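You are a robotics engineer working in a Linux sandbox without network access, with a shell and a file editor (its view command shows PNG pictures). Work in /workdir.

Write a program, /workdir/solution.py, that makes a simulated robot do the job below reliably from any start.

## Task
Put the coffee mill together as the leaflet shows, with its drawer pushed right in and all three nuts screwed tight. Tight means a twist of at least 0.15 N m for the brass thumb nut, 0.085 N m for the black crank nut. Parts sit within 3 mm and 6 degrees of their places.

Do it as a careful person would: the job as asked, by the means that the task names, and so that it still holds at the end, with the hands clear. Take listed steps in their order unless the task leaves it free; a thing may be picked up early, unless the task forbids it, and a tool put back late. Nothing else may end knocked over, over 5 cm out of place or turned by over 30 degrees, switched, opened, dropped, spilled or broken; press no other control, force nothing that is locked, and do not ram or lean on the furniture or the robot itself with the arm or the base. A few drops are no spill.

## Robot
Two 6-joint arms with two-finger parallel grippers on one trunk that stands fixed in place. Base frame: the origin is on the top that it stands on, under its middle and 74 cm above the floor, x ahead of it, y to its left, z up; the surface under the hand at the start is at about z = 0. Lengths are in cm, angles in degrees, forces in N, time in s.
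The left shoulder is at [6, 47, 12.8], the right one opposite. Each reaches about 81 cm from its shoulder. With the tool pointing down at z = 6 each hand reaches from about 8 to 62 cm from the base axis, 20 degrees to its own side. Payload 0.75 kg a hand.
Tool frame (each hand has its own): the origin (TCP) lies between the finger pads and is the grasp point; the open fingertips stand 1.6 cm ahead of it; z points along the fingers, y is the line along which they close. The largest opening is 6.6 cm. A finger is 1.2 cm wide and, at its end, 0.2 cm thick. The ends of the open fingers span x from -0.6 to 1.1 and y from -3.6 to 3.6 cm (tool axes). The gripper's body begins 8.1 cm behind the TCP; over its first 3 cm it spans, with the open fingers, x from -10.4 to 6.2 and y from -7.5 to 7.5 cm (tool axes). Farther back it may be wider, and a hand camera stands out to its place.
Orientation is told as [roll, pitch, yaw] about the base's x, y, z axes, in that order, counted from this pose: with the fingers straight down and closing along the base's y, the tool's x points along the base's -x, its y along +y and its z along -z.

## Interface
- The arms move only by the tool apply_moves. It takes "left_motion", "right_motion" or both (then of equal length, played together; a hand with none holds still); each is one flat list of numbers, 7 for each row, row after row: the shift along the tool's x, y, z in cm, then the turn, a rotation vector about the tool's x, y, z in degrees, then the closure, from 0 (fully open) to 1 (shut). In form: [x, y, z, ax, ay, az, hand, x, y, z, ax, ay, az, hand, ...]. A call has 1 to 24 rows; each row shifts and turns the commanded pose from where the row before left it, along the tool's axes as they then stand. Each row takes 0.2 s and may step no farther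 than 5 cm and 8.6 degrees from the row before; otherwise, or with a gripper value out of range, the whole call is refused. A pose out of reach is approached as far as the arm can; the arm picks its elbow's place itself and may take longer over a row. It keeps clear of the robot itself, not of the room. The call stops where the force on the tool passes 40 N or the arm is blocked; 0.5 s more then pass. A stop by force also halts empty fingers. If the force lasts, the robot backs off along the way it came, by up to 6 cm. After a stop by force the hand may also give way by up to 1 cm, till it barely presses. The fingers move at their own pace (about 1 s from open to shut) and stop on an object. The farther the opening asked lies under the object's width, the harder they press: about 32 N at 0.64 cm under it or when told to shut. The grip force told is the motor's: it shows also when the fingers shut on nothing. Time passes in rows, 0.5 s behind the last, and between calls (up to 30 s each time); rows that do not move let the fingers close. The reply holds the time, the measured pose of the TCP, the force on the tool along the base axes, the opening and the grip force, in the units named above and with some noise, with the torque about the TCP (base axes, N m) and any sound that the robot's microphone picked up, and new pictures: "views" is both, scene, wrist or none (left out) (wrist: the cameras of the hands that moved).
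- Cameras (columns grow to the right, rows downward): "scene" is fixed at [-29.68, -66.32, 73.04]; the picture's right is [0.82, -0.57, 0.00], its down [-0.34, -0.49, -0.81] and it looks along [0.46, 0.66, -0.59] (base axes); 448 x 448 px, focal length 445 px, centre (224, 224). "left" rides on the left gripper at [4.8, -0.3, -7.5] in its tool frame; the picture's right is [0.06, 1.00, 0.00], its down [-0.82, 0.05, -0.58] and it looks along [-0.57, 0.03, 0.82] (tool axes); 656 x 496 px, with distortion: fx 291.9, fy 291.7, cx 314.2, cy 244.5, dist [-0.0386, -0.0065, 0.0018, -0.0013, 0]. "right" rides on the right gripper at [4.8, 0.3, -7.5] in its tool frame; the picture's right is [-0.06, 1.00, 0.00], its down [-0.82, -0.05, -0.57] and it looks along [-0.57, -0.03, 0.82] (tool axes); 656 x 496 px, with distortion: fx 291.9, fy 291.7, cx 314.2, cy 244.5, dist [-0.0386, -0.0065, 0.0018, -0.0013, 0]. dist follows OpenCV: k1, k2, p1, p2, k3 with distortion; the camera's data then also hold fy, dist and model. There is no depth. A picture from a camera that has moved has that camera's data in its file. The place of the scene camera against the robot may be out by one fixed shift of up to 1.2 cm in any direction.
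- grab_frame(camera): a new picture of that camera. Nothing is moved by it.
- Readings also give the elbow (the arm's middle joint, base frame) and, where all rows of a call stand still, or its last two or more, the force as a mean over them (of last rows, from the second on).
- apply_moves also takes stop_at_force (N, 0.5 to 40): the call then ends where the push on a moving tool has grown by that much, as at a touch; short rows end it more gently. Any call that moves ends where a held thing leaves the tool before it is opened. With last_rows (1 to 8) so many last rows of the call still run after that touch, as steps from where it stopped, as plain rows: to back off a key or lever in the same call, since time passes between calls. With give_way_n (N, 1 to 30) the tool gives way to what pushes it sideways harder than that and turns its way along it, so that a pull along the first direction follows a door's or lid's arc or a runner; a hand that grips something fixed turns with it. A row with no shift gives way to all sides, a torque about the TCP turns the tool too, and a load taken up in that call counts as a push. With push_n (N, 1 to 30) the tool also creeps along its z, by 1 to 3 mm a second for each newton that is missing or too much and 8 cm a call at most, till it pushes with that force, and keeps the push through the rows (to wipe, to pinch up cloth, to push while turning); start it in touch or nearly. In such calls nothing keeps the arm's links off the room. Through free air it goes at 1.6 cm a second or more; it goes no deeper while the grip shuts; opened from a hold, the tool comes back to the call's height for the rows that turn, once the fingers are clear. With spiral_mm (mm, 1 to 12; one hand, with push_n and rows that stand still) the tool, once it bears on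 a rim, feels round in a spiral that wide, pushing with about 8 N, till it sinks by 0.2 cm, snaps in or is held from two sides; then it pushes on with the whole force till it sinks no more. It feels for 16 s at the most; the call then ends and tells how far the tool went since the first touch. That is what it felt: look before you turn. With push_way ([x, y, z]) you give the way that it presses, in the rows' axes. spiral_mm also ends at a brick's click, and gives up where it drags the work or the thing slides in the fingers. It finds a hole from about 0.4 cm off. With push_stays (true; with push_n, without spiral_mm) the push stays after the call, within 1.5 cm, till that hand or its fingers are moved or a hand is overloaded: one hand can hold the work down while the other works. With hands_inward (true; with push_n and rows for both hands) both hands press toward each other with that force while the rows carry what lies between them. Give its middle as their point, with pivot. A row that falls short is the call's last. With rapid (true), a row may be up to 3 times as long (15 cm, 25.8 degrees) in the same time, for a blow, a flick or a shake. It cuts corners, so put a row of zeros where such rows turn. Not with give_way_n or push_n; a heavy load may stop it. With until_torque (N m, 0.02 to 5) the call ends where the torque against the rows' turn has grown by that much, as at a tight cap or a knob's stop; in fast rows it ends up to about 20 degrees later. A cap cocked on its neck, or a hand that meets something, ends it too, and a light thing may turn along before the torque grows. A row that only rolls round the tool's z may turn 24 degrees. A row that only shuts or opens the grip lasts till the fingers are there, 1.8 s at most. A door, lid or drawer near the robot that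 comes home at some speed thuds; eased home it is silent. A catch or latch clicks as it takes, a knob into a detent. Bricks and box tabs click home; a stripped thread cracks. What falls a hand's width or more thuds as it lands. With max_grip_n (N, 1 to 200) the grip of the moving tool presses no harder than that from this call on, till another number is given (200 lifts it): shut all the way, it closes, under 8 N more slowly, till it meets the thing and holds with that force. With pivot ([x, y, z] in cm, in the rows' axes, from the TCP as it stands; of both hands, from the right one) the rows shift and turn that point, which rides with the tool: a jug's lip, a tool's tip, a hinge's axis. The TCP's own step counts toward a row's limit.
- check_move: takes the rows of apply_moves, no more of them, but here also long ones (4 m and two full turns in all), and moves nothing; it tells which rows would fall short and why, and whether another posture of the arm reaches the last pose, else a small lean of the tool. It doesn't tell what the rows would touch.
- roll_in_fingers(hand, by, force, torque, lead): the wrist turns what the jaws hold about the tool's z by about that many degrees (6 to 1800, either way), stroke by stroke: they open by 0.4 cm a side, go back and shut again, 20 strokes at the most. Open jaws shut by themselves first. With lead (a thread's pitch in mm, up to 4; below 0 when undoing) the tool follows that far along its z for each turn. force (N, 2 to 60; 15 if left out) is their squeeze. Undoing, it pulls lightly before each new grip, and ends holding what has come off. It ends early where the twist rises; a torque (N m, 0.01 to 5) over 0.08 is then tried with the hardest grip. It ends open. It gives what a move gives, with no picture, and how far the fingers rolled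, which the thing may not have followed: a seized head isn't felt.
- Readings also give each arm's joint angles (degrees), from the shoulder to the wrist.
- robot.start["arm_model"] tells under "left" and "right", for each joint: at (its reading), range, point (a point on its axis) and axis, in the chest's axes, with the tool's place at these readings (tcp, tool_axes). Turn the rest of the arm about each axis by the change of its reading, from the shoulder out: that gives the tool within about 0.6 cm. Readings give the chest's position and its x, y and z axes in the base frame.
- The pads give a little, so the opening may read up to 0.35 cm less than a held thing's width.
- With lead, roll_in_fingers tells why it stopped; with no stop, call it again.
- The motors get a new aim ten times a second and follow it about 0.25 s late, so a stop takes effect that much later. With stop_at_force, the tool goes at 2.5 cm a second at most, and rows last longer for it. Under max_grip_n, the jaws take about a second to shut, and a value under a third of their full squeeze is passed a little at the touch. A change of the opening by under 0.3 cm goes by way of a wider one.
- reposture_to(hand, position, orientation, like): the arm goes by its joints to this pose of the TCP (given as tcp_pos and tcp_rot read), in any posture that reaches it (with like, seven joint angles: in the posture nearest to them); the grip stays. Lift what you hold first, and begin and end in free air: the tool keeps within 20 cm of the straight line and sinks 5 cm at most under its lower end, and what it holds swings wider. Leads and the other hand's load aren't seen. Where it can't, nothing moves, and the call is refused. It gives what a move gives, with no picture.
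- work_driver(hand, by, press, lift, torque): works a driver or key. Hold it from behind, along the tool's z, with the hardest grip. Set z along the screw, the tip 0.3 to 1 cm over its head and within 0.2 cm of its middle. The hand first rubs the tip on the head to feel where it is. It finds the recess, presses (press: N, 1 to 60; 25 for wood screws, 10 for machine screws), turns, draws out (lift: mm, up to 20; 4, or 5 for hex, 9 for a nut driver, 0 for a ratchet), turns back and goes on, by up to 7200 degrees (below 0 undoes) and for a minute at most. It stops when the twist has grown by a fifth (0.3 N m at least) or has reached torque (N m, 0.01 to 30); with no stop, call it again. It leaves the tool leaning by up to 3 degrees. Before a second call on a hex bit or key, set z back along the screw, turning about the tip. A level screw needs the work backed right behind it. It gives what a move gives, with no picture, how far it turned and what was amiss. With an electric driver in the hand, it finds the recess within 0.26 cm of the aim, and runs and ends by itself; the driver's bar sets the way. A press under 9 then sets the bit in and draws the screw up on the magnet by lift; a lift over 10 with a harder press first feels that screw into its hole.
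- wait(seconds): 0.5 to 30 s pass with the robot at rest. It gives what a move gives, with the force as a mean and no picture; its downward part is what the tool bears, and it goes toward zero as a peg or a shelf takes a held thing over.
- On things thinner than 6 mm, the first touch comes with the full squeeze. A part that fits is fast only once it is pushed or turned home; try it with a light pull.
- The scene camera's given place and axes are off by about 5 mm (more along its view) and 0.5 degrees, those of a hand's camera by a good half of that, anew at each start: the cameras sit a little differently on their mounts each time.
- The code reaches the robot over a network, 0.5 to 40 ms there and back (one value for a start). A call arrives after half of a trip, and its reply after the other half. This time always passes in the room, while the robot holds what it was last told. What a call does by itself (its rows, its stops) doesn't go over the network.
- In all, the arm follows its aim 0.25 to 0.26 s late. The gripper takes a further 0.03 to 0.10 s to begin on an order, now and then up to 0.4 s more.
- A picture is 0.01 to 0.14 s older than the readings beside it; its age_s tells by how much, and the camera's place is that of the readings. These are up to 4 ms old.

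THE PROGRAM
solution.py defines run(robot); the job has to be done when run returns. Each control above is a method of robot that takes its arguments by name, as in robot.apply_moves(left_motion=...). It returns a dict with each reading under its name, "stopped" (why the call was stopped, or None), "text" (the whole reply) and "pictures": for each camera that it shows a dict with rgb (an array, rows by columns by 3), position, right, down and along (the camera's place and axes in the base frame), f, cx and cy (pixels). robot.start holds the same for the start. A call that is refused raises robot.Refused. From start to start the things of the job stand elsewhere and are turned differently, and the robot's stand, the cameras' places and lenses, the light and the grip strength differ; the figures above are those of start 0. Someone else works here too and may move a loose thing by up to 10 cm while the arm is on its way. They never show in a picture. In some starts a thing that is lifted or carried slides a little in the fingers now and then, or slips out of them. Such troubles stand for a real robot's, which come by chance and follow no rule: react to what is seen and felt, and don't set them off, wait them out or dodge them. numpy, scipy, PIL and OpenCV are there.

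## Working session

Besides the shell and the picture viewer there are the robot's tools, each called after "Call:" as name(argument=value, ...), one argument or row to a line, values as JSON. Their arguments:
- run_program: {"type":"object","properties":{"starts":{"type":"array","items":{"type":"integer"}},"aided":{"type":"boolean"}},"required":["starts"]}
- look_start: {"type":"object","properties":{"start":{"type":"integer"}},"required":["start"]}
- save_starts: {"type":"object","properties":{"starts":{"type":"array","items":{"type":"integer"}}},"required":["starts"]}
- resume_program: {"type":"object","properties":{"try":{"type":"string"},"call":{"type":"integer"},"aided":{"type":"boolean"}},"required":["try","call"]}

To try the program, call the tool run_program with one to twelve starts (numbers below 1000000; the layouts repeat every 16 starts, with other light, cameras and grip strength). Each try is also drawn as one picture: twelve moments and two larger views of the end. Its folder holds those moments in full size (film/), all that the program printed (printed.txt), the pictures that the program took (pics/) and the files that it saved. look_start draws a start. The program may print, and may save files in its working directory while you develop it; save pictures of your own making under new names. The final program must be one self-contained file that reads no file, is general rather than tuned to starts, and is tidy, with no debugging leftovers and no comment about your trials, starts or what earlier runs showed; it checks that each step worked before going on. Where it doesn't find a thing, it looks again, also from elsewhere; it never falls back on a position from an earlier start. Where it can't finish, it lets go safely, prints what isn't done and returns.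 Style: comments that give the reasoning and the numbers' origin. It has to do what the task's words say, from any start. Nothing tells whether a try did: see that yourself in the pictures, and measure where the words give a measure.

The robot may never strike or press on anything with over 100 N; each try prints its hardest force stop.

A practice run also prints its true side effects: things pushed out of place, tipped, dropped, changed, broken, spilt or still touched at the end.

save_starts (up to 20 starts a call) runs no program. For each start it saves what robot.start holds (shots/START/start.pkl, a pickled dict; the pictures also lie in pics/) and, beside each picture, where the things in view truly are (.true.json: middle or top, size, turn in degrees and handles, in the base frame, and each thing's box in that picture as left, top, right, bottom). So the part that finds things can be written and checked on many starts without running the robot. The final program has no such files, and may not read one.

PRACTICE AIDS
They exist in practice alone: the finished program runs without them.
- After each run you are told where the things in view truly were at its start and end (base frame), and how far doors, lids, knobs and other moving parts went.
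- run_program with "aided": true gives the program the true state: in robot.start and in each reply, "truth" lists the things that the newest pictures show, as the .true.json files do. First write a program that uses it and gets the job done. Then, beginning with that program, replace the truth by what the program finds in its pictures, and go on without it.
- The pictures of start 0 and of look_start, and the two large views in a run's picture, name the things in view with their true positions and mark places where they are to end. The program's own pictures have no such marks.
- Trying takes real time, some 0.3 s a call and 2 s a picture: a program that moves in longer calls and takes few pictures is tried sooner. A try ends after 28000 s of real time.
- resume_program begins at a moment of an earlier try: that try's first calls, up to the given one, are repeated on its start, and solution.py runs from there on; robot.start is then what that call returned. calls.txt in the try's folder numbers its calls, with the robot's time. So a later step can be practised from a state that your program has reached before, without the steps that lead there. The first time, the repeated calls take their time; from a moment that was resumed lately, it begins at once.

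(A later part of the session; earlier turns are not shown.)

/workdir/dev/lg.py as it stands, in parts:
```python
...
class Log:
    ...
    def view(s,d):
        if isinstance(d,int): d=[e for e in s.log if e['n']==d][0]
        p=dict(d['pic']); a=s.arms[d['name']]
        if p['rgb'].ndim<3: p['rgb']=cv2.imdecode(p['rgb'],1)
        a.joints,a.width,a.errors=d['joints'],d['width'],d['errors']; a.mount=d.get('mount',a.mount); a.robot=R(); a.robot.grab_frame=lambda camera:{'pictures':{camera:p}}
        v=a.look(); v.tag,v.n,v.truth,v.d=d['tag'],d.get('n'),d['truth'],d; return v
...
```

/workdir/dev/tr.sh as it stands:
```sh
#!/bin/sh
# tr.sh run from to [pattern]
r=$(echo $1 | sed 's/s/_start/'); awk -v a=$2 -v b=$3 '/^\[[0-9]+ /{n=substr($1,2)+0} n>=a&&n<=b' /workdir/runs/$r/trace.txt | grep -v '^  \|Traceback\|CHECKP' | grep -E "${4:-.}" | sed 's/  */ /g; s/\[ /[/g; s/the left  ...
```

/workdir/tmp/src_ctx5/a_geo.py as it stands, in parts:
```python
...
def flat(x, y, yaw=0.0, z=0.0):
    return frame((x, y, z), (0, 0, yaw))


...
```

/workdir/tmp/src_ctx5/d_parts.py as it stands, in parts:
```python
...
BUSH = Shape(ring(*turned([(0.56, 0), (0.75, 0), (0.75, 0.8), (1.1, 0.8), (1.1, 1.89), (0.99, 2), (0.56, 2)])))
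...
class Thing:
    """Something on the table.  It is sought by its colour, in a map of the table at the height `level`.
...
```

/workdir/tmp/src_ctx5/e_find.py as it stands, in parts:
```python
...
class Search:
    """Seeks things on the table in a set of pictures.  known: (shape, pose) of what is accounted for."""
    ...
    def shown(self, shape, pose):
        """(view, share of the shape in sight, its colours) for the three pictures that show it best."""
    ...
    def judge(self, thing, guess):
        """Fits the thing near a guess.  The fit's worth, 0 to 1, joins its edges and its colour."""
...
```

```bash
cd /workdir && for s in 3 5; do echo S$s; grep -A2000 'DONE second' runs/021_start$s/trace.txt | grep -v '^  \|CHECK' | sed 's/  */ /g; s/\[ /[/g' | cut -c1-170 | head -16; done; W=170 dev/tr.sh 021s3 140 300 'spot|check_load|reach|TROUB|put_|seek|press|line_up|DONE' | head -30
```

```text
S3
[395 598] DONE second thumb nut fit 0.77/138 [-0.02 0.04 0.09 -0.55 -0.21 -0.04] cpu 49
[400 610] reach_for -> right (0.18 0.30 2.63 y60.0 t0.0)
[401 610] spot right bush -> 0.18 (14.58 -27.40 -0.04 y-3.3 t0.0) 0.73 TRUE [14.3, -26.9] y-66 t0 z0.0
[404 613] glide -> True (1.1, 1.5) [0.06 0.04 1.01 -0.23 -0.01 -0.15] F [1. 1. 5.]
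[405 613] spot right bush -> inf None 0.24 TRUE [14.3, -26.9] y-66 t0 z0.0
[412 620] seek bush -> None (14.70 -27.37 -0.06 y-2.0 t0.0) TRUE [14.3, -26.9] y-66 t0 z0.0
[414 624] reach_for -> right (0.18 0.30 2.63 y60.0 t0.0)
[415 624] spot right bush -> 0.13 (14.58 -27.40 -0.07 y-1.1 t0.0) 0.71 TRUE [14.3, -26.9] y-66 t0 z0.0
[418 627] glide -> True (1.1, 1.5) [0.01 -0.08 1.16 -0.16 0.06 -0.11] F [0. 1. 4.]
[419 627] spot right bush -> inf None 0.33 TRUE [14.3, -26.9] y-66 t0 z0.0
[426 634] seek bush -> None (14.71 -27.34 -0.05 y0.0 t0.0) TRUE [14.3, -26.9] y-66 t0 z0.0
[428 639] reach_for -> right (0.18 0.30 2.63 y60.0 t0.0)
[429 639] spot right bush -> 0.13 (14.58 -27.39 -0.03 y-0.2 t0.0) 0.17 TRUE [14.3, -26.9] y-66 t0 z0.0
[432 642] glide -> True (1.1, 1.5) [-0.06 -0.06 1.14 -0.01 -0.02 -0.03] F [-1. 0. 6.]
[433 642] spot right bush -> inf None 0.41 TRUE [14.3, -26.9] y-66 t0 z0.0
[440 649] seek bush -> None (14.71 -27.37 -0.05 y-0.6 t0.0) TRUE [14.3, -26.9] y-66 t0 z0.0
S5
[530 702] DONE second thumb nut fit 0.85/139 [0.03 -0.02 0.21 -0.15 0.49 0.08] cpu 59
[533 709] reach_for -> right (0.00 0.35 2.63 y90.0 t0.0)
[534 709] spot right bush -> 0.08 (5.08 -25.18 0.02 y-0.4 t0.0) 0.86 TRUE [5.2, -25.1] y-109 t0 z0.0
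[537 712] glide -> True (1.1, 1.5) [0.03 0. 1.2 -0.08 -0.14 -0.23] F [-0. -0. 4.]
[538 712] spot right bush -> inf None 0.76 TRUE [5.2, -25.1] y-109 t0 z0.0
[545 719] seek bush -> None (5.10 -25.01 -0.00 y2.0 t0.0) TRUE [5.2, -25.1] y-109 t0 z0.0
[547 723] reach_for -> right (0.00 0.35 2.63 y90.0 t0.0)
[548 723] spot right bush -> 0.14 (5.08 -25.15 0.04 y-0.1 t0.0) 0.23 TRUE [5.2, -25.1] y-109 t0 z0.0
[551 726] glide -> True (1.1, 1.5) [0.09 -0.03 1.03 -0.38 -0.24 0.09] F [1. -0. 4.]
[552 726] spot right bush -> inf None 0.72 TRUE [5.2, -25.1] y-109 t0 z0.0
[559 734] seek bush -> None (5.12 -25.01 -0.02 y-0.7 t0.0) TRUE [5.2, -25.1] y-109 t0 z0.0
[561 738] reach_for -> right (0.00 0.35 2.63 y90.0 t0.0)
[562 738] spot right bush -> 0.14 (5.07 -25.15 -0.03 y-0.0 t0.0) 0.83 TRUE [5.2, -25.1] y-109 t0 z0.0
[565 741] glide -> True (1.1, 1.5) [0.04 0.05 1.14 0.03 0.05 -0. ] F [-0. 0. 6.]
[566 741] spot right bush -> inf None 0.66 TRUE [5.2, -25.1] y-109 t0 z0.0
[573 748] seek bush -> None (5.11 -25.00 -0.01 y-1.1 t0.0) TRUE [5.2, -25.1] y-109 t0 z0.0
[140 150] check_load -> fit 0.79/475 [0.01 0. -0.01 0.08 0.13 0.1 ] w4.71 grasp [0.41 -0. 2.65] TRUE [18.5, 1.9] y-112 t0 z11.3
[144 154] line_up -> (19.56 1.12 11.26 y-75.6 t0.5)
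[145 156] press -> None {} (19.54 1.23 12.33 y-75.0 t0.4) F [-2. 2. 8.] TRUE [18.5, 2.0] y-112 t7 z9.2 []
[146 159] press -> None {} (19.54 1.24 12.30 y-75.0 t0.4) F [-1. 3. 6.] TRUE [18.5, 2.0] y-113 t7 z9.2 []
[147 166] press -> None {'spiral_mm': 4} (19.52 1.26 11.83 y-74.6 t0.4) F [1. -4. 2.] TRUE [18.5, 2.1] y-115 t15 z8.3 ['went: [-0.02, 0.04, -0.48]', 'SANK; ']
[151 169] DONE ring burr 0.57 fit 0.57/378 [-0.02 0.05 0.59 -2.44 -4.85 -0.04] cpu 24
[156 176] reach_for -> left (0.09 -0.34 4.58 y-75.0 t0.0)
[157 176] spot left hopper -> 0.03 (28.17 20.89 0.15 y110.1 t0.0) 0.83 TRUE [27.1, 21.5] y-69 t0 z0.0
[161 179] spot left hopper -> 0.01 (28.18 20.89 0.16 y110.2 t0.0) 0.81 TRUE [27.1, 21.5] y-69 t0 z0.0
[168 185] check_load -> fit 0.76/884 [-0.07 0.01 0. 0.11 -0.25 -0.19] w2.64 grasp [0.35 0. 4.61] TRUE [27.0, 21.6] y-69 t1 z2.4
[173 194] check_load -> fit 0.74/881 [0. -0. -0.01 0.03 0.12 -0.03] w2.64 grasp [0.36 -0. 4.6 ] TRUE [18.8, 1.8] y136 t2 z18.7
[180 200] line_up -> (19.27 1.24 14.59 y-121.4 t0.0)
[186 205] check_load -> fit 0.73/874 [0. -0. 0. -0.05 0.06 -0.13] w2.64 grasp [0.36 0. 4.61] TRUE [18.5, 1.9] y135 t0 z12.9
[190 209] line_up -> (19.26 1.25 14.56 y-121.4 t0.3)
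[191 212] press -> None {} (19.12 1.22 15.36 y-122.1 t0.7) F [1. -4. 6.] TRUE [18.4, 2.0] y135 t4 z10.3 []
[192 214] press -> None {} (19.12 1.22 15.34 y-122.2 t0.6) F [1. -2. 5.] TRUE [18.4, 2.0] y135 t4 z10.3 []
[193 230] press -> None {'spiral_mm': 4} (19.12 1.05 15.19 y-122.5 t0.7) F [-6. 14. -4.] TRUE [18.4, 1.9] y136 t6 z9.8 ['went: [0.0, -0.1, -0.14]']
[194 248] press -> None {'spiral_mm': 6} (19.17 1.21 15.11 y-121.4 t0.9) F [4. -8. 1.] TRUE [18.4, 2.0] y135 t5 z9.9 ['went: [0.02, 0.08, -0.05]']
[196 249] check_load -> fit 0.76/865 [-0.02 0. -0.06 -1.24 -1.28 -1.27] w2.63 grasp [0.26 0.08 4.54] TRUE [18.5, 2.2] y136 t1 z11.3
[199 251] check_load -> fit 0.71/876 [0.01 -0. 0. 0.23 2.11 -0.15] w2.63 grasp [0.4 0.07 4.54] TRUE [18.5, 2.0] y136 t2 z10.5
[204 255] check_load -> fit 0.75/894 [0. -0. -0.01 0.49 1.13 -0.37] w2.61 grasp [0.47 0.03 4.53] TRUE [18.2, 1.9] y135 t1 z11.6
[209 260] line_up -> (19.36 1.31 14.55 y-122.7 t2.2)
[210 262] press -> None {} (19.20 1.23 15.23 y-123.4 t2.3) F [-1. 5. 3.] TRUE [18.4, 2.0] y136 t4 z10.1 []
[211 279] press -> None {'spiral_mm': 4} (19.01 1.20 14.94 y-123.7 t2.6) F [4. -7. 5.] TRUE [18.3, 2.0] y136 t6 z9.9 ['went: [-0.19, -0.04, -0.26]']
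[212 286] press -> None {'spiral_mm': 6} (19.22 1.29 14.54 y-123.0 t2.1) F [2. -8. 3.] TRUE [18.4, 2.0] y135 t0 z10.0 ['went: [0.17, 0.01, -0.3]', 'SANK; ']
[216 290] DONE hopper -0.01 fit 0.85/844 [-0. -0.1 0.07 -0.4 -0.1 -0.01] cpu 28
[221 300] reach_for -> right (0.00 0.00 2.68 y75.0 t0.0)
[222 300] spot right thumb nut -> 0.05 (3.29 -9.01 0.17 y-0.3 t0.0) 0.82 TRUE [2.6, -8.8] y-94 t0 z0.0
[226 304] spot right thumb nut -> 0.04 (3.25 -9.02 0.23 y1.6 t0.0) 0.81 TRUE [2.6, -8.8] y-94 t0 z0.0
[234 311] check_load -> fit 0.72/157 [0.04 -0.02 0.03 -0.16 -0.26 0.12] w1.94 grasp [0.04 -0.02 2.66] TRUE [2.5, -8.9] y-93 t0 z2.5
```

```bash
cd /workdir && for s in 0 2 3 5 7; do echo S$s; sed -n '/DONE spindle/,/DONE ring/p' runs/021_start$s/trace.txt | grep -E 'press|line_up|DONE ring|inspect.*burr' | sed 's/  */ /g; s/\[ /[/g; s/the left tool went since the first touch/went/; s/it sank and bears again, or is held from two sides/SANK/; s/stopped in row [0-9]* (.* hand): //' | cut -c1-170 ; done; python dev/show.py -n 021s3:405,401 021s5:538; python - <<'E'
import cv2
a=cv2.imread('/workdir/tmp/m.png'); print(a.shape)
E
cd dev; cat > t34.py <<'E'
from lg import *
for run,ns in (('021_start3',(401,405,419)),('021_start5',(534,538,552))):
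    L=Log(run)
    for n in ns:
        v=L.view(n); s=Search([v],[]); t=Thing('bush',BUSH,'white',1.7); g=flat(14.58,-27.4) if '3' in run[-1] else flat(5.08,-25.18)
        sh=s.shown(BUSH,g); f=s.judge(t,g); print(n,{k:round(x,2) for k,x in sh[0][1].items()} if sh else None,f and (round(f.score,2),round(f.worth,2),f.count))
E
python t34.py
```

```text
S0
[301 311] line_up -> (19.39 -0.21 11.21 y-76.4 t0.9)
[315 323] line_up -> (19.30 -0.31 11.22 y-76.5 t0.6)
[316 326] press -> None {} (19.31 -0.34 12.57 y-76.4 t0.5) F [-0. -2. 12.] TRUE [18.7, -0.1] y-90 t1 z9.8 []
[317 331] press -> None {'spiral_mm': 4} (19.29 -0.26 11.73 y-76.3 t0.2) F [1. -6. 4.] TRUE [18.7, 0.0] y-90 t1 z9.0 ['went: [-0.02, 0.08, -0.83]', 'SANK; ']
[321 334] inspect -> fit 0.81/373 [0.02 0.06 0.14 -0.45 0.88 0.13] ring burr (0.02 0.06 8.74 y0.1 t1.0) TRUE [18.7, 0.1] y-91 t0 z8.6
[321 334] DONE ring burr 0.51 fit 0.81/373 [0.02 0.06 0.14 -0.45 0.88 0.13] cpu 38
S2
[286 294] line_up -> (18.66 -1.17 11.17 y-75.0 t0.7)
[309 314] line_up -> (18.66 -1.28 11.22 y-74.8 t0.6)
[310 317] press -> None {} (18.66 -1.31 11.71 y-75.4 t0.7) F [2. -12. 7.] TRUE [18.2, -1.2] y-72 t1 z9.0 []
[314 320] inspect -> fit 0.81/410 [0.07 -0.04 0.14 -0.13 0.43 0.04] ring burr (0.06 -0.05 8.74 y-15.0 t0.4) TRUE [18.3, -1.2] y-72 t0 z8.6
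[314 320] DONE ring burr 0.49 fit 0.81/410 [0.07 -0.04 0.14 -0.13 0.43 0.04] cpu 37
S3
[131 142] line_up -> (19.62 1.10 11.26 y-75.8 t0.6)
[144 154] line_up -> (19.56 1.12 11.26 y-75.6 t0.5)
[145 156] press -> None {} (19.54 1.23 12.33 y-75.0 t0.4) F [-2. 2. 8.] TRUE [18.5, 2.0] y-112 t7 z9.2 []
[146 159] press -> None {} (19.54 1.24 12.30 y-75.0 t0.4) F [-1. 3. 6.] TRUE [18.5, 2.0] y-113 t7 z9.2 []
[147 166] press -> None {'spiral_mm': 4} (19.52 1.26 11.83 y-74.6 t0.4) F [1. -4. 2.] TRUE [18.5, 2.1] y-115 t15 z8.3 ['went: [-0.02, 0.04, -0.48]', 'SANK; ']
[151 169] inspect -> fit 0.57/378 [-0.02 0.05 0.59 -2.44 -4.85 -0.04] ring burr (0.01 0.05 9.19 y-30.0 t5.4) TRUE [18.5, 2.1] y-115 t15 z8.4
[151 169] DONE ring burr 0.57 fit 0.57/378 [-0.02 0.05 0.59 -2.44 -4.85 -0.04] cpu 24
S5
[136 160] line_up -> (18.15 1.82 11.13 y-73.3 t0.7)
[150 172] line_up -> (18.09 1.77 11.11 y-73.1 t0.3)
[151 175] press -> None {} (18.10 1.74 11.62 y-72.5 t0.7) F [1. -9. 8.] TRUE [18.5, 1.9] y-73 t1 z9.0 []
[155 178] inspect -> fit 0.84/379 [-0.03 -0.09 0.13 -0.17 0.13 -0.08] ring burr (-0.05 -0.07 8.73 y-15.1 t0.2) TRUE [18.4, 1.9] y-73 t0 z8.6
[155 178] DONE ring burr 0.51 fit 0.84/379 [-0.03 -0.09 0.13 -0.17 0.13 -0.08] cpu 26
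S7
[291 327] line_up -> (19.02 -1.49 11.19 y-73.5 t0.8)
[310 343] line_up -> (18.94 -1.51 11.29 y-73.6 t1.0)
[311 346] press -> None {} (18.99 -1.61 11.64 y-73.9 t0.8) F [-1. 8. 2.] TRUE [19.0, -1.6] y-111 t1 z8.9 []
[315 350] inspect -> fit 0.87/366 [0.07 -0.03 0.13 -0.87 0.26 0.09] ring burr (0.07 -0.03 8.73 y0.1 t0.9) TRUE [19.0, -1.6] y-111 t0 z8.6
[315 350] DONE ring burr 0.35 fit 0.87/366 [0.07 -0.03 0.13 -0.87 0.26 0.09] cpu 44
(992, 1312, 3)
401 {'any': np.float64(1.0), 'green': np.float64(1.0), 'brass': np.float64(0.0), 'beech': np.float64(0.0), 'black': np.float64(0.0), 'steel': np.float64(0.99), 'white': np.float64(0.99)} (np.float64(0.74), np.float64(0.74), 184)
405 {'any': np.float64(0.76), 'green': np.float64(0.0), 'brass': np.float64(0.0), 'beech': np.float64(0.01), 'black': np.float64(0.39), 'steel': np.float64(0.72), 'white': np.float64(0.48)} (np.float64(0.67), np.float64(0.47), 204)
419 {'any': np.float64(0.76), 'green': np.float64(0.0), 'brass': np.float64(0.0), 'beech': np.float64(0.01), 'black': np.float64(0.32), 'steel': np.float64(0.72), 'white': np.float64(0.55)} (np.float64(0.73), np.float64(0.55), 201)
534 {'any': np.float64(0.58), 'green': np.float64(0.0), 'brass': np.float64(0.0), 'beech': np.float64(0.0), 'black': np.float64(0.03), 'steel': np.float64(0.59), 'white': np.float64(0.59)} (np.float64(0.86), np.float64(0.66), 190)
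538 {'any': np.float64(0.54), 'green': np.float64(0.0), 'brass': np.float64(0.0), 'beech': np.float64(0.01), 'black': np.float64(0.11), 'steel': np.float64(0.5), 'white': np.float64(0.49)} (np.float64(0.74), np.float64(0.55), 194)
552 {'any': np.float64(0.52), 'green': np.float64(0.0), 'brass': np.float64(0.0), 'beech': np.float64(0.01), 'black': np.float64(0.19), 'steel': np.float64(0.47), 'white': np.float64(0.45)} (np.float64(0.72), np.float64(0.5), 198)
```

View /workdir/tmp/m.png

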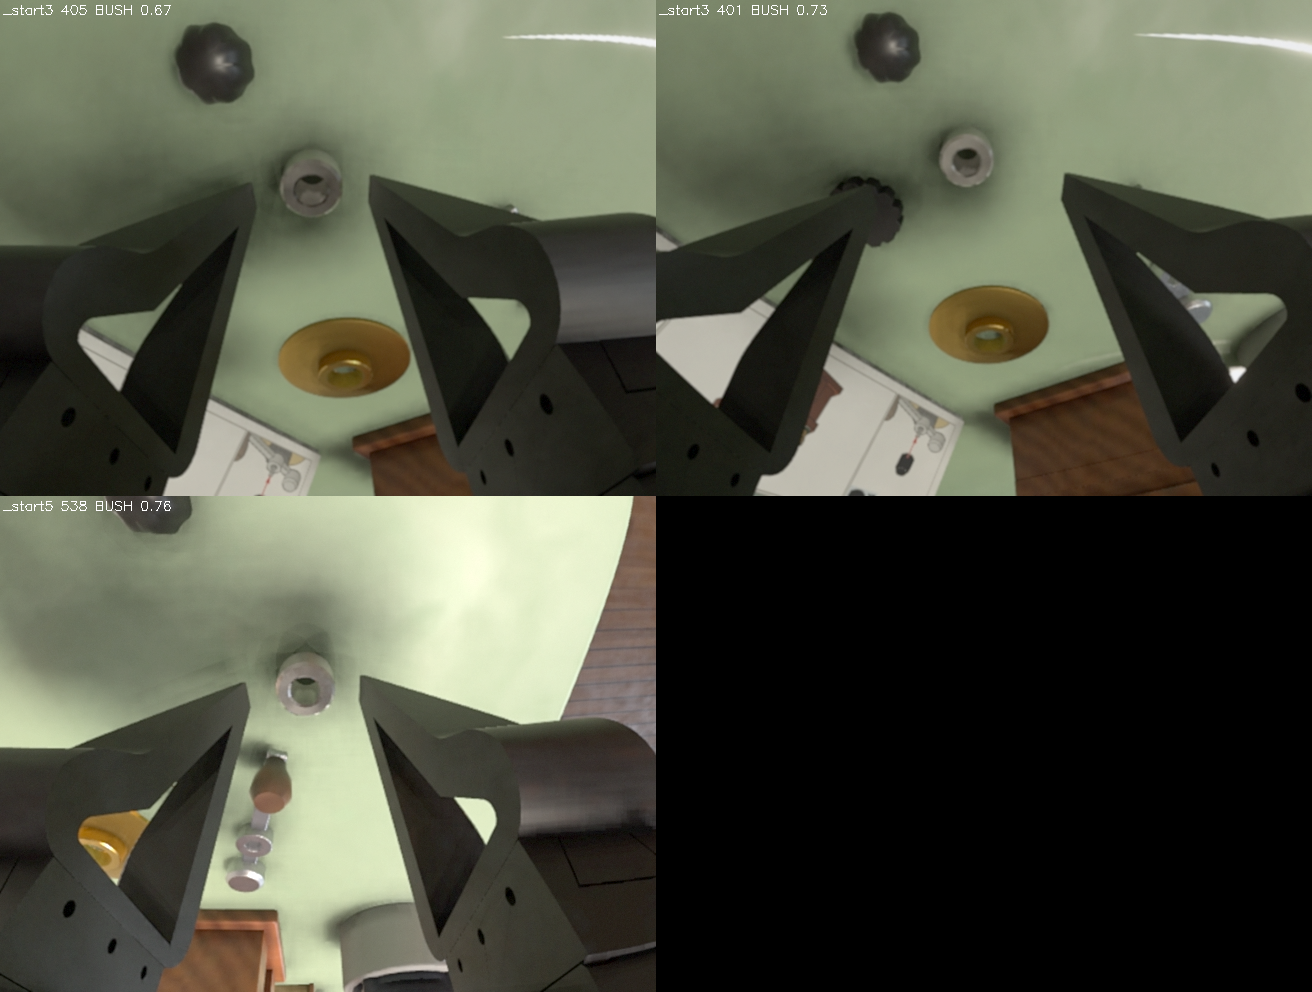

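```bash
cd /workdir; wc -l src/*.py; cat src/a_geo.py src/b_vis.py
```

```text
  219 src/a_geo.py
  155 src/b_vis.py
  360 src/c_arm.py
   83 src/d_parts.py
  223 src/e_find.py
  116 src/f_cell.py
  180 src/g_hand.py
  387 src/h_mill.py
 1723 total
"""Put the coffee mill together with two soft arms and their hand cameras.

The arms' readings are some degrees and millimetres off, and the parts fit to within a millimetre.
So every part is placed by sight: the outlines of the mill and of the held part are fitted in one and
the same picture, which gives the one's place against the other whatever the arm's errors are.

Units are cm, degrees and N.  A pose is a 4 x 4 matrix.
"""
import itertools
from collections import namedtuple

import cv2
import numpy as np
from scipy.spatial import cKDTree


# ------------------------------------------------------------------------------------------ geometry

inv = np.linalg.inv
norm = np.linalg.norm


def unit(v):
    v = np.asarray(v, float)
    return v / (norm(v, axis=-1, keepdims=True) + 1e-12)


def rot(vector):
    return cv2.Rodrigues(np.radians(np.asarray(vector, float)))[0]


def rotvec(pose):
    sine = (pose[[2, 0, 1], [1, 2, 0]] - pose[[1, 2, 0], [2, 0, 1]]) / 2
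    if norm(sine) < 1e-3 and pose[0, 0] + pose[1, 1] + pose[2, 2] > 2:  # OpenCV rounds tiny turns to none
        return np.degrees(sine)
    return np.degrees(cv2.Rodrigues(pose[:3, :3])[0].ravel())


def frame(point=(0, 0, 0), turn=(0, 0, 0)):
    """A pose from a point and a rotation matrix or rotation vector."""
    pose = np.eye(4)
    pose[:3, 3] = point
    pose[:3, :3] = turn if np.ndim(turn) == 2 else rot(turn)
    return pose


def twist(six):
    return frame(six[:3], six[3:6])


def flat(x, y, yaw=0.0, z=0.0):
    return frame((x, y, z), (0, 0, yaw))


def raised(pose, height):
    return frame((0, 0, height)) @ pose


def apply(pose, points):
    return np.asarray(points) @ pose[:3, :3].T + pose[:3, 3]


def gap(goal, pose):
    """Shift and turn that lead from pose to goal, along the axes that both are given in."""
    return np.concatenate([goal[:3, 3] - pose[:3, 3], rotvec(goal[:3, :3] @ pose[:3, :3].T)])


def between(start, end, share):
    step = gap(end, start) * share
    return frame(start[:3, 3] + step[:3], rot(step[3:]) @ start[:3, :3])


def bearing(start, end):
    return np.degrees(np.arctan2(end[1] - start[1], end[0] - start[0]))


def yaw_of(pose):
    return np.degrees(np.arctan2(pose[1, 0] - pose[0, 1], pose[0, 0] + pose[1, 1]))


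def tilt_of(pose):
    return np.degrees(np.arccos(np.clip(pose[2, 2], -1, 1)))


def wrap(angle, period=360):
    return (angle + period / 2) % period - period / 2


UP = np.array([0.0, 0, 1])
FINGERS_DOWN = np.diag([-1.0, 1, -1])


def hand_pose(point, yaw, lean=0.0):
    """The tool at a point, fingers down.  A lean below 0 points them away from the camera's side."""
    return frame(point, rot((0, 0, yaw)) @ rot((0, lean, 0)) @ FINGERS_DOWN)


# -------------------------------------------------------------------------------------------- shapes
# A solid is a loft: a stack of loops with equally many points, running up its outside.

def loop(radius, z, centre=(0, 0), n=36):
    angle = np.arange(n) * 2 * np.pi / n
    return np.column_stack([centre[0] + radius * np.cos(angle), centre[1] + radius * np.sin(angle),
                            np.full(n, float(z))])


def hexagon(across, z, n=36):
    """With a flat facing the x axis."""
    return loop(across / 2 / np.cos(np.radians(wrap(np.arange(n) * 360 / n, 60))), z, n=n)


def notched(radius, depth, z):
    """With twelve notches, one of them on the x axis."""
    return loop(radius - depth * (np.arange(36) % 3 == 0), z)


def square(half, corner, z, n=36):
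    angle = np.radians(np.arange(4)[:, None] * 90 + np.linspace(0, 90, n // 4)).ravel()
    signs = np.repeat([[1, 1], [-1, 1], [-1, -1], [1, -1]], n // 4, axis=0)
    rim = signs * (half - corner) + corner * np.column_stack([np.cos(angle), np.sin(angle)])
    return np.column_stack([rim, np.full(n, float(z))])


def rect(x0, x1, y0, y1, z):
    return np.array([[x1, y1, z], [x0, y1, z], [x0, y0, z], [x1, y0, z]], float)


def capped(*loops):
    return np.array([loops[0] * 0 + loops[0].mean(0), *loops, loops[-1] * 0 + loops[-1].mean(0)])


def ring(*loops):
    return np.array([*loops, loops[0]])


def turned(profile, centre=(0, 0), n=36):
    return [loop(radius, z, centre, n) for radius, z in profile]


def box(x0, x1, y0, y1, z0, z1):
    return capped(rect(x0, x1, y0, y1, z0), rect(x0, x1, y0, y1, z1))


def along_x(loft):
    """Lays a loft's z along -x, so that its x points up."""
    return loft @ rot((0, -90, 0)).T


class Shape:
    """Solids as triangles, as samples along their edges (for outlines) and as a cloud (for clearance)."""

    def __init__(self, *lofts, pitch=0.1):
        self.lofts = lofts
        self.corners = corners = np.concatenate([loft.reshape(-1, 3) for loft in lofts])
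        triangles, edges, first = [], [], 0
        for loft in lofts:
            rows, n = loft.shape[:2]
            here = first + np.arange(rows * n).reshape(rows, n)
            first += rows * n
            beside = np.roll(here, -1, 1)
            a, b, c, d = here[:-1], beside[:-1], beside[1:], here[1:]
            faces = unit(np.cross(corners[c] - corners[a], corners[d] - corners[b]))
            triangles += [np.stack(t, -1).reshape(-1, 3) for t in ((a, b, c), (a, c, d))]
            for ends, other in ((b, np.roll(faces, 1, 0)), (d, np.roll(faces, 1, 1))):
                edges.append((a.ravel(), ends.ravel(), other.reshape(-1, 3), faces.reshape(-1, 3)))
        triangles = np.concatenate(triangles)
        a, b, c = np.moveaxis(corners[triangles], 1, 0)
        area = norm(np.cross(b - a, c - a), axis=1) / 2
        self.triangles = triangles[area > 1e-7]

        # A Kronecker sequence spreads the cloud evenly over the surface: about one point per 0.3 cm^2.
        k = np.arange(np.clip(int(area.sum() / 0.3), 200, 3500)) + 0.5
        face = np.searchsorted(np.cumsum(area), k / len(k) * area.sum())
        u, v = np.sqrt(k * 0.7549 % 1)[:, None], (k * 0.5698 % 1)[:, None]
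        self.cloud = a[face] * (1 - u) + b[face] * u * (1 - v) + c[face] * u * v
        self.bounds = np.array([corners.min(0), corners.max(0)])

        start, end, side1, side2 = (np.concatenate(column) for column in zip(*edges))
        length, bend = norm(corners[start] - corners[end], axis=1), (side1 * side2).sum(1)
        count = np.where((length > 1e-5) & (bend < 0.9999), np.maximum(1, np.round(length / pitch)), 0).astype(int)
        edge = np.repeat(np.arange(len(count)), count)
        share = (np.arange(len(edge)) - np.repeat(np.cumsum(count) - count, count) + 0.5) / count[edge]
        self.ends, self.share = (start[edge], end[edge]), share[:, None]
        self.points = corners[start[edge]] * (1 - self.share) + corners[end[edge]] * self.share
        self.tangents = unit(corners[end[edge]] - corners[start[edge]])
        self.sides = side1[edge], side2[edge]
        self.outward = unit(side1[edge] + side2[edge])
        self.sharp = bend[edge] < np.cos(np.radians(28))  # gentler bends are the facets of a round

    def outline(self, pose, others=()):
        """The edge samples that a camera sees (pose: in its axes), and which of them end a face's view."""
        to_eye = inv(pose)[:3, 3] - self.points
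        faces1, faces2 = ((side * to_eye).sum(1) > 0 for side in self.sides)
        index = np.flatnonzero((faces1 != faces2) | (self.sharp & faces1 & faces2))
        lifted = apply(pose, self.points[index] + 0.015 * self.outward[index])
        seen = lifted[:, 2] > 1
        for shape, where in (*others, (self, pose)):
            seen[seen] = ~shape.hides(where, lifted[seen])
        return index[seen], (faces1 != faces2)[index[seen]]

    def hides(self, pose, points):
        """Which of these points lie behind the shape; both are given in a camera's axes."""
        corners, hidden = apply(pose, self.corners), np.zeros(len(points), bool)
        # Only points within the shape's bounds in the picture need the test against each triangle.
        rays, span = (p[:, :2] / np.maximum(p[:, 2:], 1e-3) for p in (points, corners))
        near = np.flatnonzero(((rays > span.min(0)) & (rays < span.max(0))).all(1) & (points[:, 2] > corners[:, 2].min()))
        if len(near):
            a, b, c = np.moveaxis(corners[self.triangles], 1, 0)
            normal = np.cross(b - a, c - a)
            depth = (normal * a).sum(1)
            front = depth < 0
            points = points[near].astype(np.float32)
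            covered = points @ normal[front].T.astype(np.float32) < depth[front].astype(np.float32)
            for p, q in ((a, b), (b, c), (c, a)):
                covered &= points @ np.cross(p[front], q[front]).T.astype(np.float32) <= 0
            hidden[near] = covered.any(1)
        return hidden


# ------------------------------------------------------------------------------------------ pictures

class View:
    """A hand camera's picture.  pose is the camera's best known place; fingers is what they hide."""

    def __init__(self, picture):
        self.rgb = picture["rgb"]
        self.height, self.width = self.rgb.shape[:2]
        self.focal = float(picture["f"]), float(picture["fy"])
        self.centre = float(picture["cx"]), float(picture["cy"])
        self.lens = [float(k) for k in picture["dist"]]
        left, _, right = np.linalg.svd(np.column_stack([picture[axis] for axis in ("right", "down", "along")]))
        self.told = self.pose = frame(picture["position"], left @ right)
        self.smooth = cv2.GaussianBlur(self.rgb.astype(np.float32), (0, 0), 0.7)
        self.fingers = ()

    def pixels(self, points):
        """Where points, given in the camera's axes, show."""
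        depth = np.maximum(points[..., 2], 0.3)
        x, y = points[..., 0] / depth, points[..., 1] / depth
        r2 = np.minimum(x * x + y * y, 2.6)  # past the picture's corner the lens formula folds back
        k1, k2, p1, p2 = self.lens[:4]
        gain = 1 + k1 * r2 + k2 * r2 * r2
        bent = [x * gain + 2 * p1 * x * y + p2 * (r2 + 2 * x * x), y * gain + 2 * p2 * x * y + p1 * (r2 + 2 * y * y)]
        return np.stack([bent[k] * self.focal[k] + self.centre[k] for k in (0, 1)], -1)

    def within(self, pixels, margin=3):
        u, v = pixels[..., 0], pixels[..., 1]
        return (u > margin) & (u < self.width - 1 - margin) & (v > margin) & (v < self.height - 1 - margin)

    def sample(self, pixels, image=None):
        pixels = pixels.astype(np.float32)
        return cv2.remap(self.smooth if image is None else image, pixels[..., 0], pixels[..., 1], cv2.INTER_LINEAR,
                         borderMode=cv2.BORDER_REPLICATE)

    def cover(self, shape, pose):
        """The pixels that a shape covers (pose: in the camera's axes)."""
        mask = np.zeros((self.height, self.width), np.uint8)
        points = apply(pose, shape.corners)
        ahead = (points[shape.triangles, 2] > 0.3).all(1)
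        for triangle in np.round(self.pixels(points)[shape.triangles[ahead]]).astype(np.int32):
            cv2.fillConvexPoly(mask, triangle, 1)
        return mask


# How well a step from one colour (inside) to another (outside) suits an edge.  Logarithms make that
# independent of the light; the 12 keeps the grain of dark pixels from counting.

def any_step(inside, outside):
    return norm(np.log((inside + 12) / (outside + 12)), axis=-1)


def dark_inside(inside, outside):
    return np.log((outside + 12) / (inside + 12)).mean(-1)


def wood_inside(inside, outside):
    step = np.log((inside + 12) / (outside + 12))
    return 2 * np.maximum(step[..., 0] - step[..., 1], 0) + 0.3 * norm(step, axis=-1)


class Outline:
    """A shape's edges against those of a picture.  pose(x) is its place in the camera's axes."""

    def __init__(self, view, shape, pose, others=(), step=any_step, keep=None):
        self.view, self.shape, self.pose, self.step, self.keep = view, shape, pose, step, keep
        self.others, self.drawn = (*view.fingers, *others), None

    def search(self, x, reach):
        """Notes the four strongest edges of the picture within reach pixels across each sample."""
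        shape, view, pose = self.shape, self.view, self.pose(x)
        if self.drawn is None or norm(gap(pose, self.drawn) / [1, 1, 1, 10, 10, 10]) > 0.1:
            self.drawn, self.visible = pose, shape.outline(pose, self.others)
        index, rim = self.visible
        at, ahead, out = (view.pixels(apply(pose, shape.points[index] + 0.01 * way))
                          for way in (0, shape.tangents[index], shape.outward[index]))
        along = unit(ahead - at)
        across = along[:, ::-1] * [1, -1]
        across *= np.where(((out - at) * across).sum(1) < 0, -1, 1)[:, None]
        wanted = np.flatnonzero(view.within(at) & (self.keep(shape.points[index]) if self.keep else True))
        cells = np.round(at[wanted] / 2.5) @ [1, 4096]  # closer samples would only repeat the same pixels
        wanted = wanted[np.unique(cells, return_index=True)[1]]
        self.index, self.at, self.across, along, rim = (a[wanted] for a in (index, at, across, along, rim))
        self.offsets = self.strengths = np.zeros((0, 4))
        if not len(wanted):
            return
        steps = np.arange(-reach - 3, reach + 3.1)
        lines = self.at[:, None] + steps[:, None] * self.across[:, None]
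        colour = sum(view.sample(lines + side * along[:, None]) for side in (-1.5, 0, 1.5)) / 3
        slope = norm(colour[:, 2:] - colour[:, :-2], axis=-1)
        before, peak, after = slope[:, :-2], slope[:, 1:-1], slope[:, 2:]
        inside, outside = colour[:, :-4], colour[:, 4:]
        strength = np.where(rim[:, None], self.step(inside, outside), any_step(inside, outside))
        is_edge = (peak > before) & (peak >= after) & (peak > 4) & view.within(lines[:, 2:-2], 2)
        strength = np.maximum(strength - 0.06, 0) * is_edge  # wood grain and noise stay under 6 %
        offset = steps[2:-2] + is_edge * 0.5 * (before - after) / np.minimum(before - 2 * peak + after, -1e-6)
        best = np.argsort(-strength, axis=1)[:, :4]
        self.offsets = np.take_along_axis(offset, best, 1)
        self.strengths = np.take_along_axis(strength / (strength + 0.25), best, 1)

    def shift(self, x):
        """How far, in pixels across the edge, each sample has gone since the search."""
        return ((self.view.pixels(apply(self.pose(x), self.shape.points[self.index])) - self.at) * self.across).sum(1)

    def hits(self, x, within=1.2):
        return ((np.abs(self.offsets - self.shift(x)[:, None]) < within) & (self.strengths > 0.1)).any(1)

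    def match(self, x):
        """How much edge lies right on the outline, per sample; finer than a count of hits."""
        self.search(x, 3)
        return (self.strengths * np.exp(-2 * self.offsets ** 2)).max(1).sum() / (len(self.index) + 5)


class Fit:
    """Lays outlines on their pictures' edges, starting from x, with a prior of 0 and spread sigma.

    Each round pulls the samples toward the edges within its blur (pixels).  score is the share of
    the samples that end on an edge, count their number, and cov the covariance of x.
    """

    def __init__(self, outlines, x, sigma, blurs):
        x, prior = np.array(x, float), 1 / np.square(np.array(sigma, float))
        for blur in blurs:
            for outline in outlines:
                outline.search(x, int(2.5 * blur + 2))
            slopes = np.column_stack([np.concatenate([o.shift(x + nudge) for o in outlines]) / 1e-3
                                      for nudge in 1e-3 * np.eye(len(x))])
            offsets = np.concatenate([o.offsets for o in outlines])
            strengths = np.concatenate([o.strengths for o in outlines])
            step = np.zeros(len(x))
            for width in blur * np.linspace(1, 0.65, 8):
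                pull = strengths * np.exp(-0.5 * ((offsets - (slopes @ step)[:, None]) / width) ** 2)
                total = pull.sum(1)
                aim = (pull * offsets).sum(1) / (total + 1e-9)
                weight = total / (total + 0.25) / (4 * width ** 2)  # neighbours err alike: four count as one
                normal = (slopes * weight[:, None]).T @ slopes + np.diag(prior)
                step = np.linalg.solve(normal, slopes.T @ (weight * aim) - prior * x)
            x += step
        hits = np.concatenate([o.hits(x) for o in outlines])
        self.outlines, self.x, self.cov = outlines, x, inv(normal)
        self.count, self.score = len(hits), hits.sum() / (len(hits) + 5)


def best_fit(make_outlines, starts, sigma, blurs, enough=1.0):
    """The best of the fits from several starting points."""
    best = None
    for start in starts:
        fit = Fit(make_outlines(), start, sigma, blurs)
        if best is None or fit.score > best.score:
            best = fit
        if best.score >= enough:
            break
    return best
```

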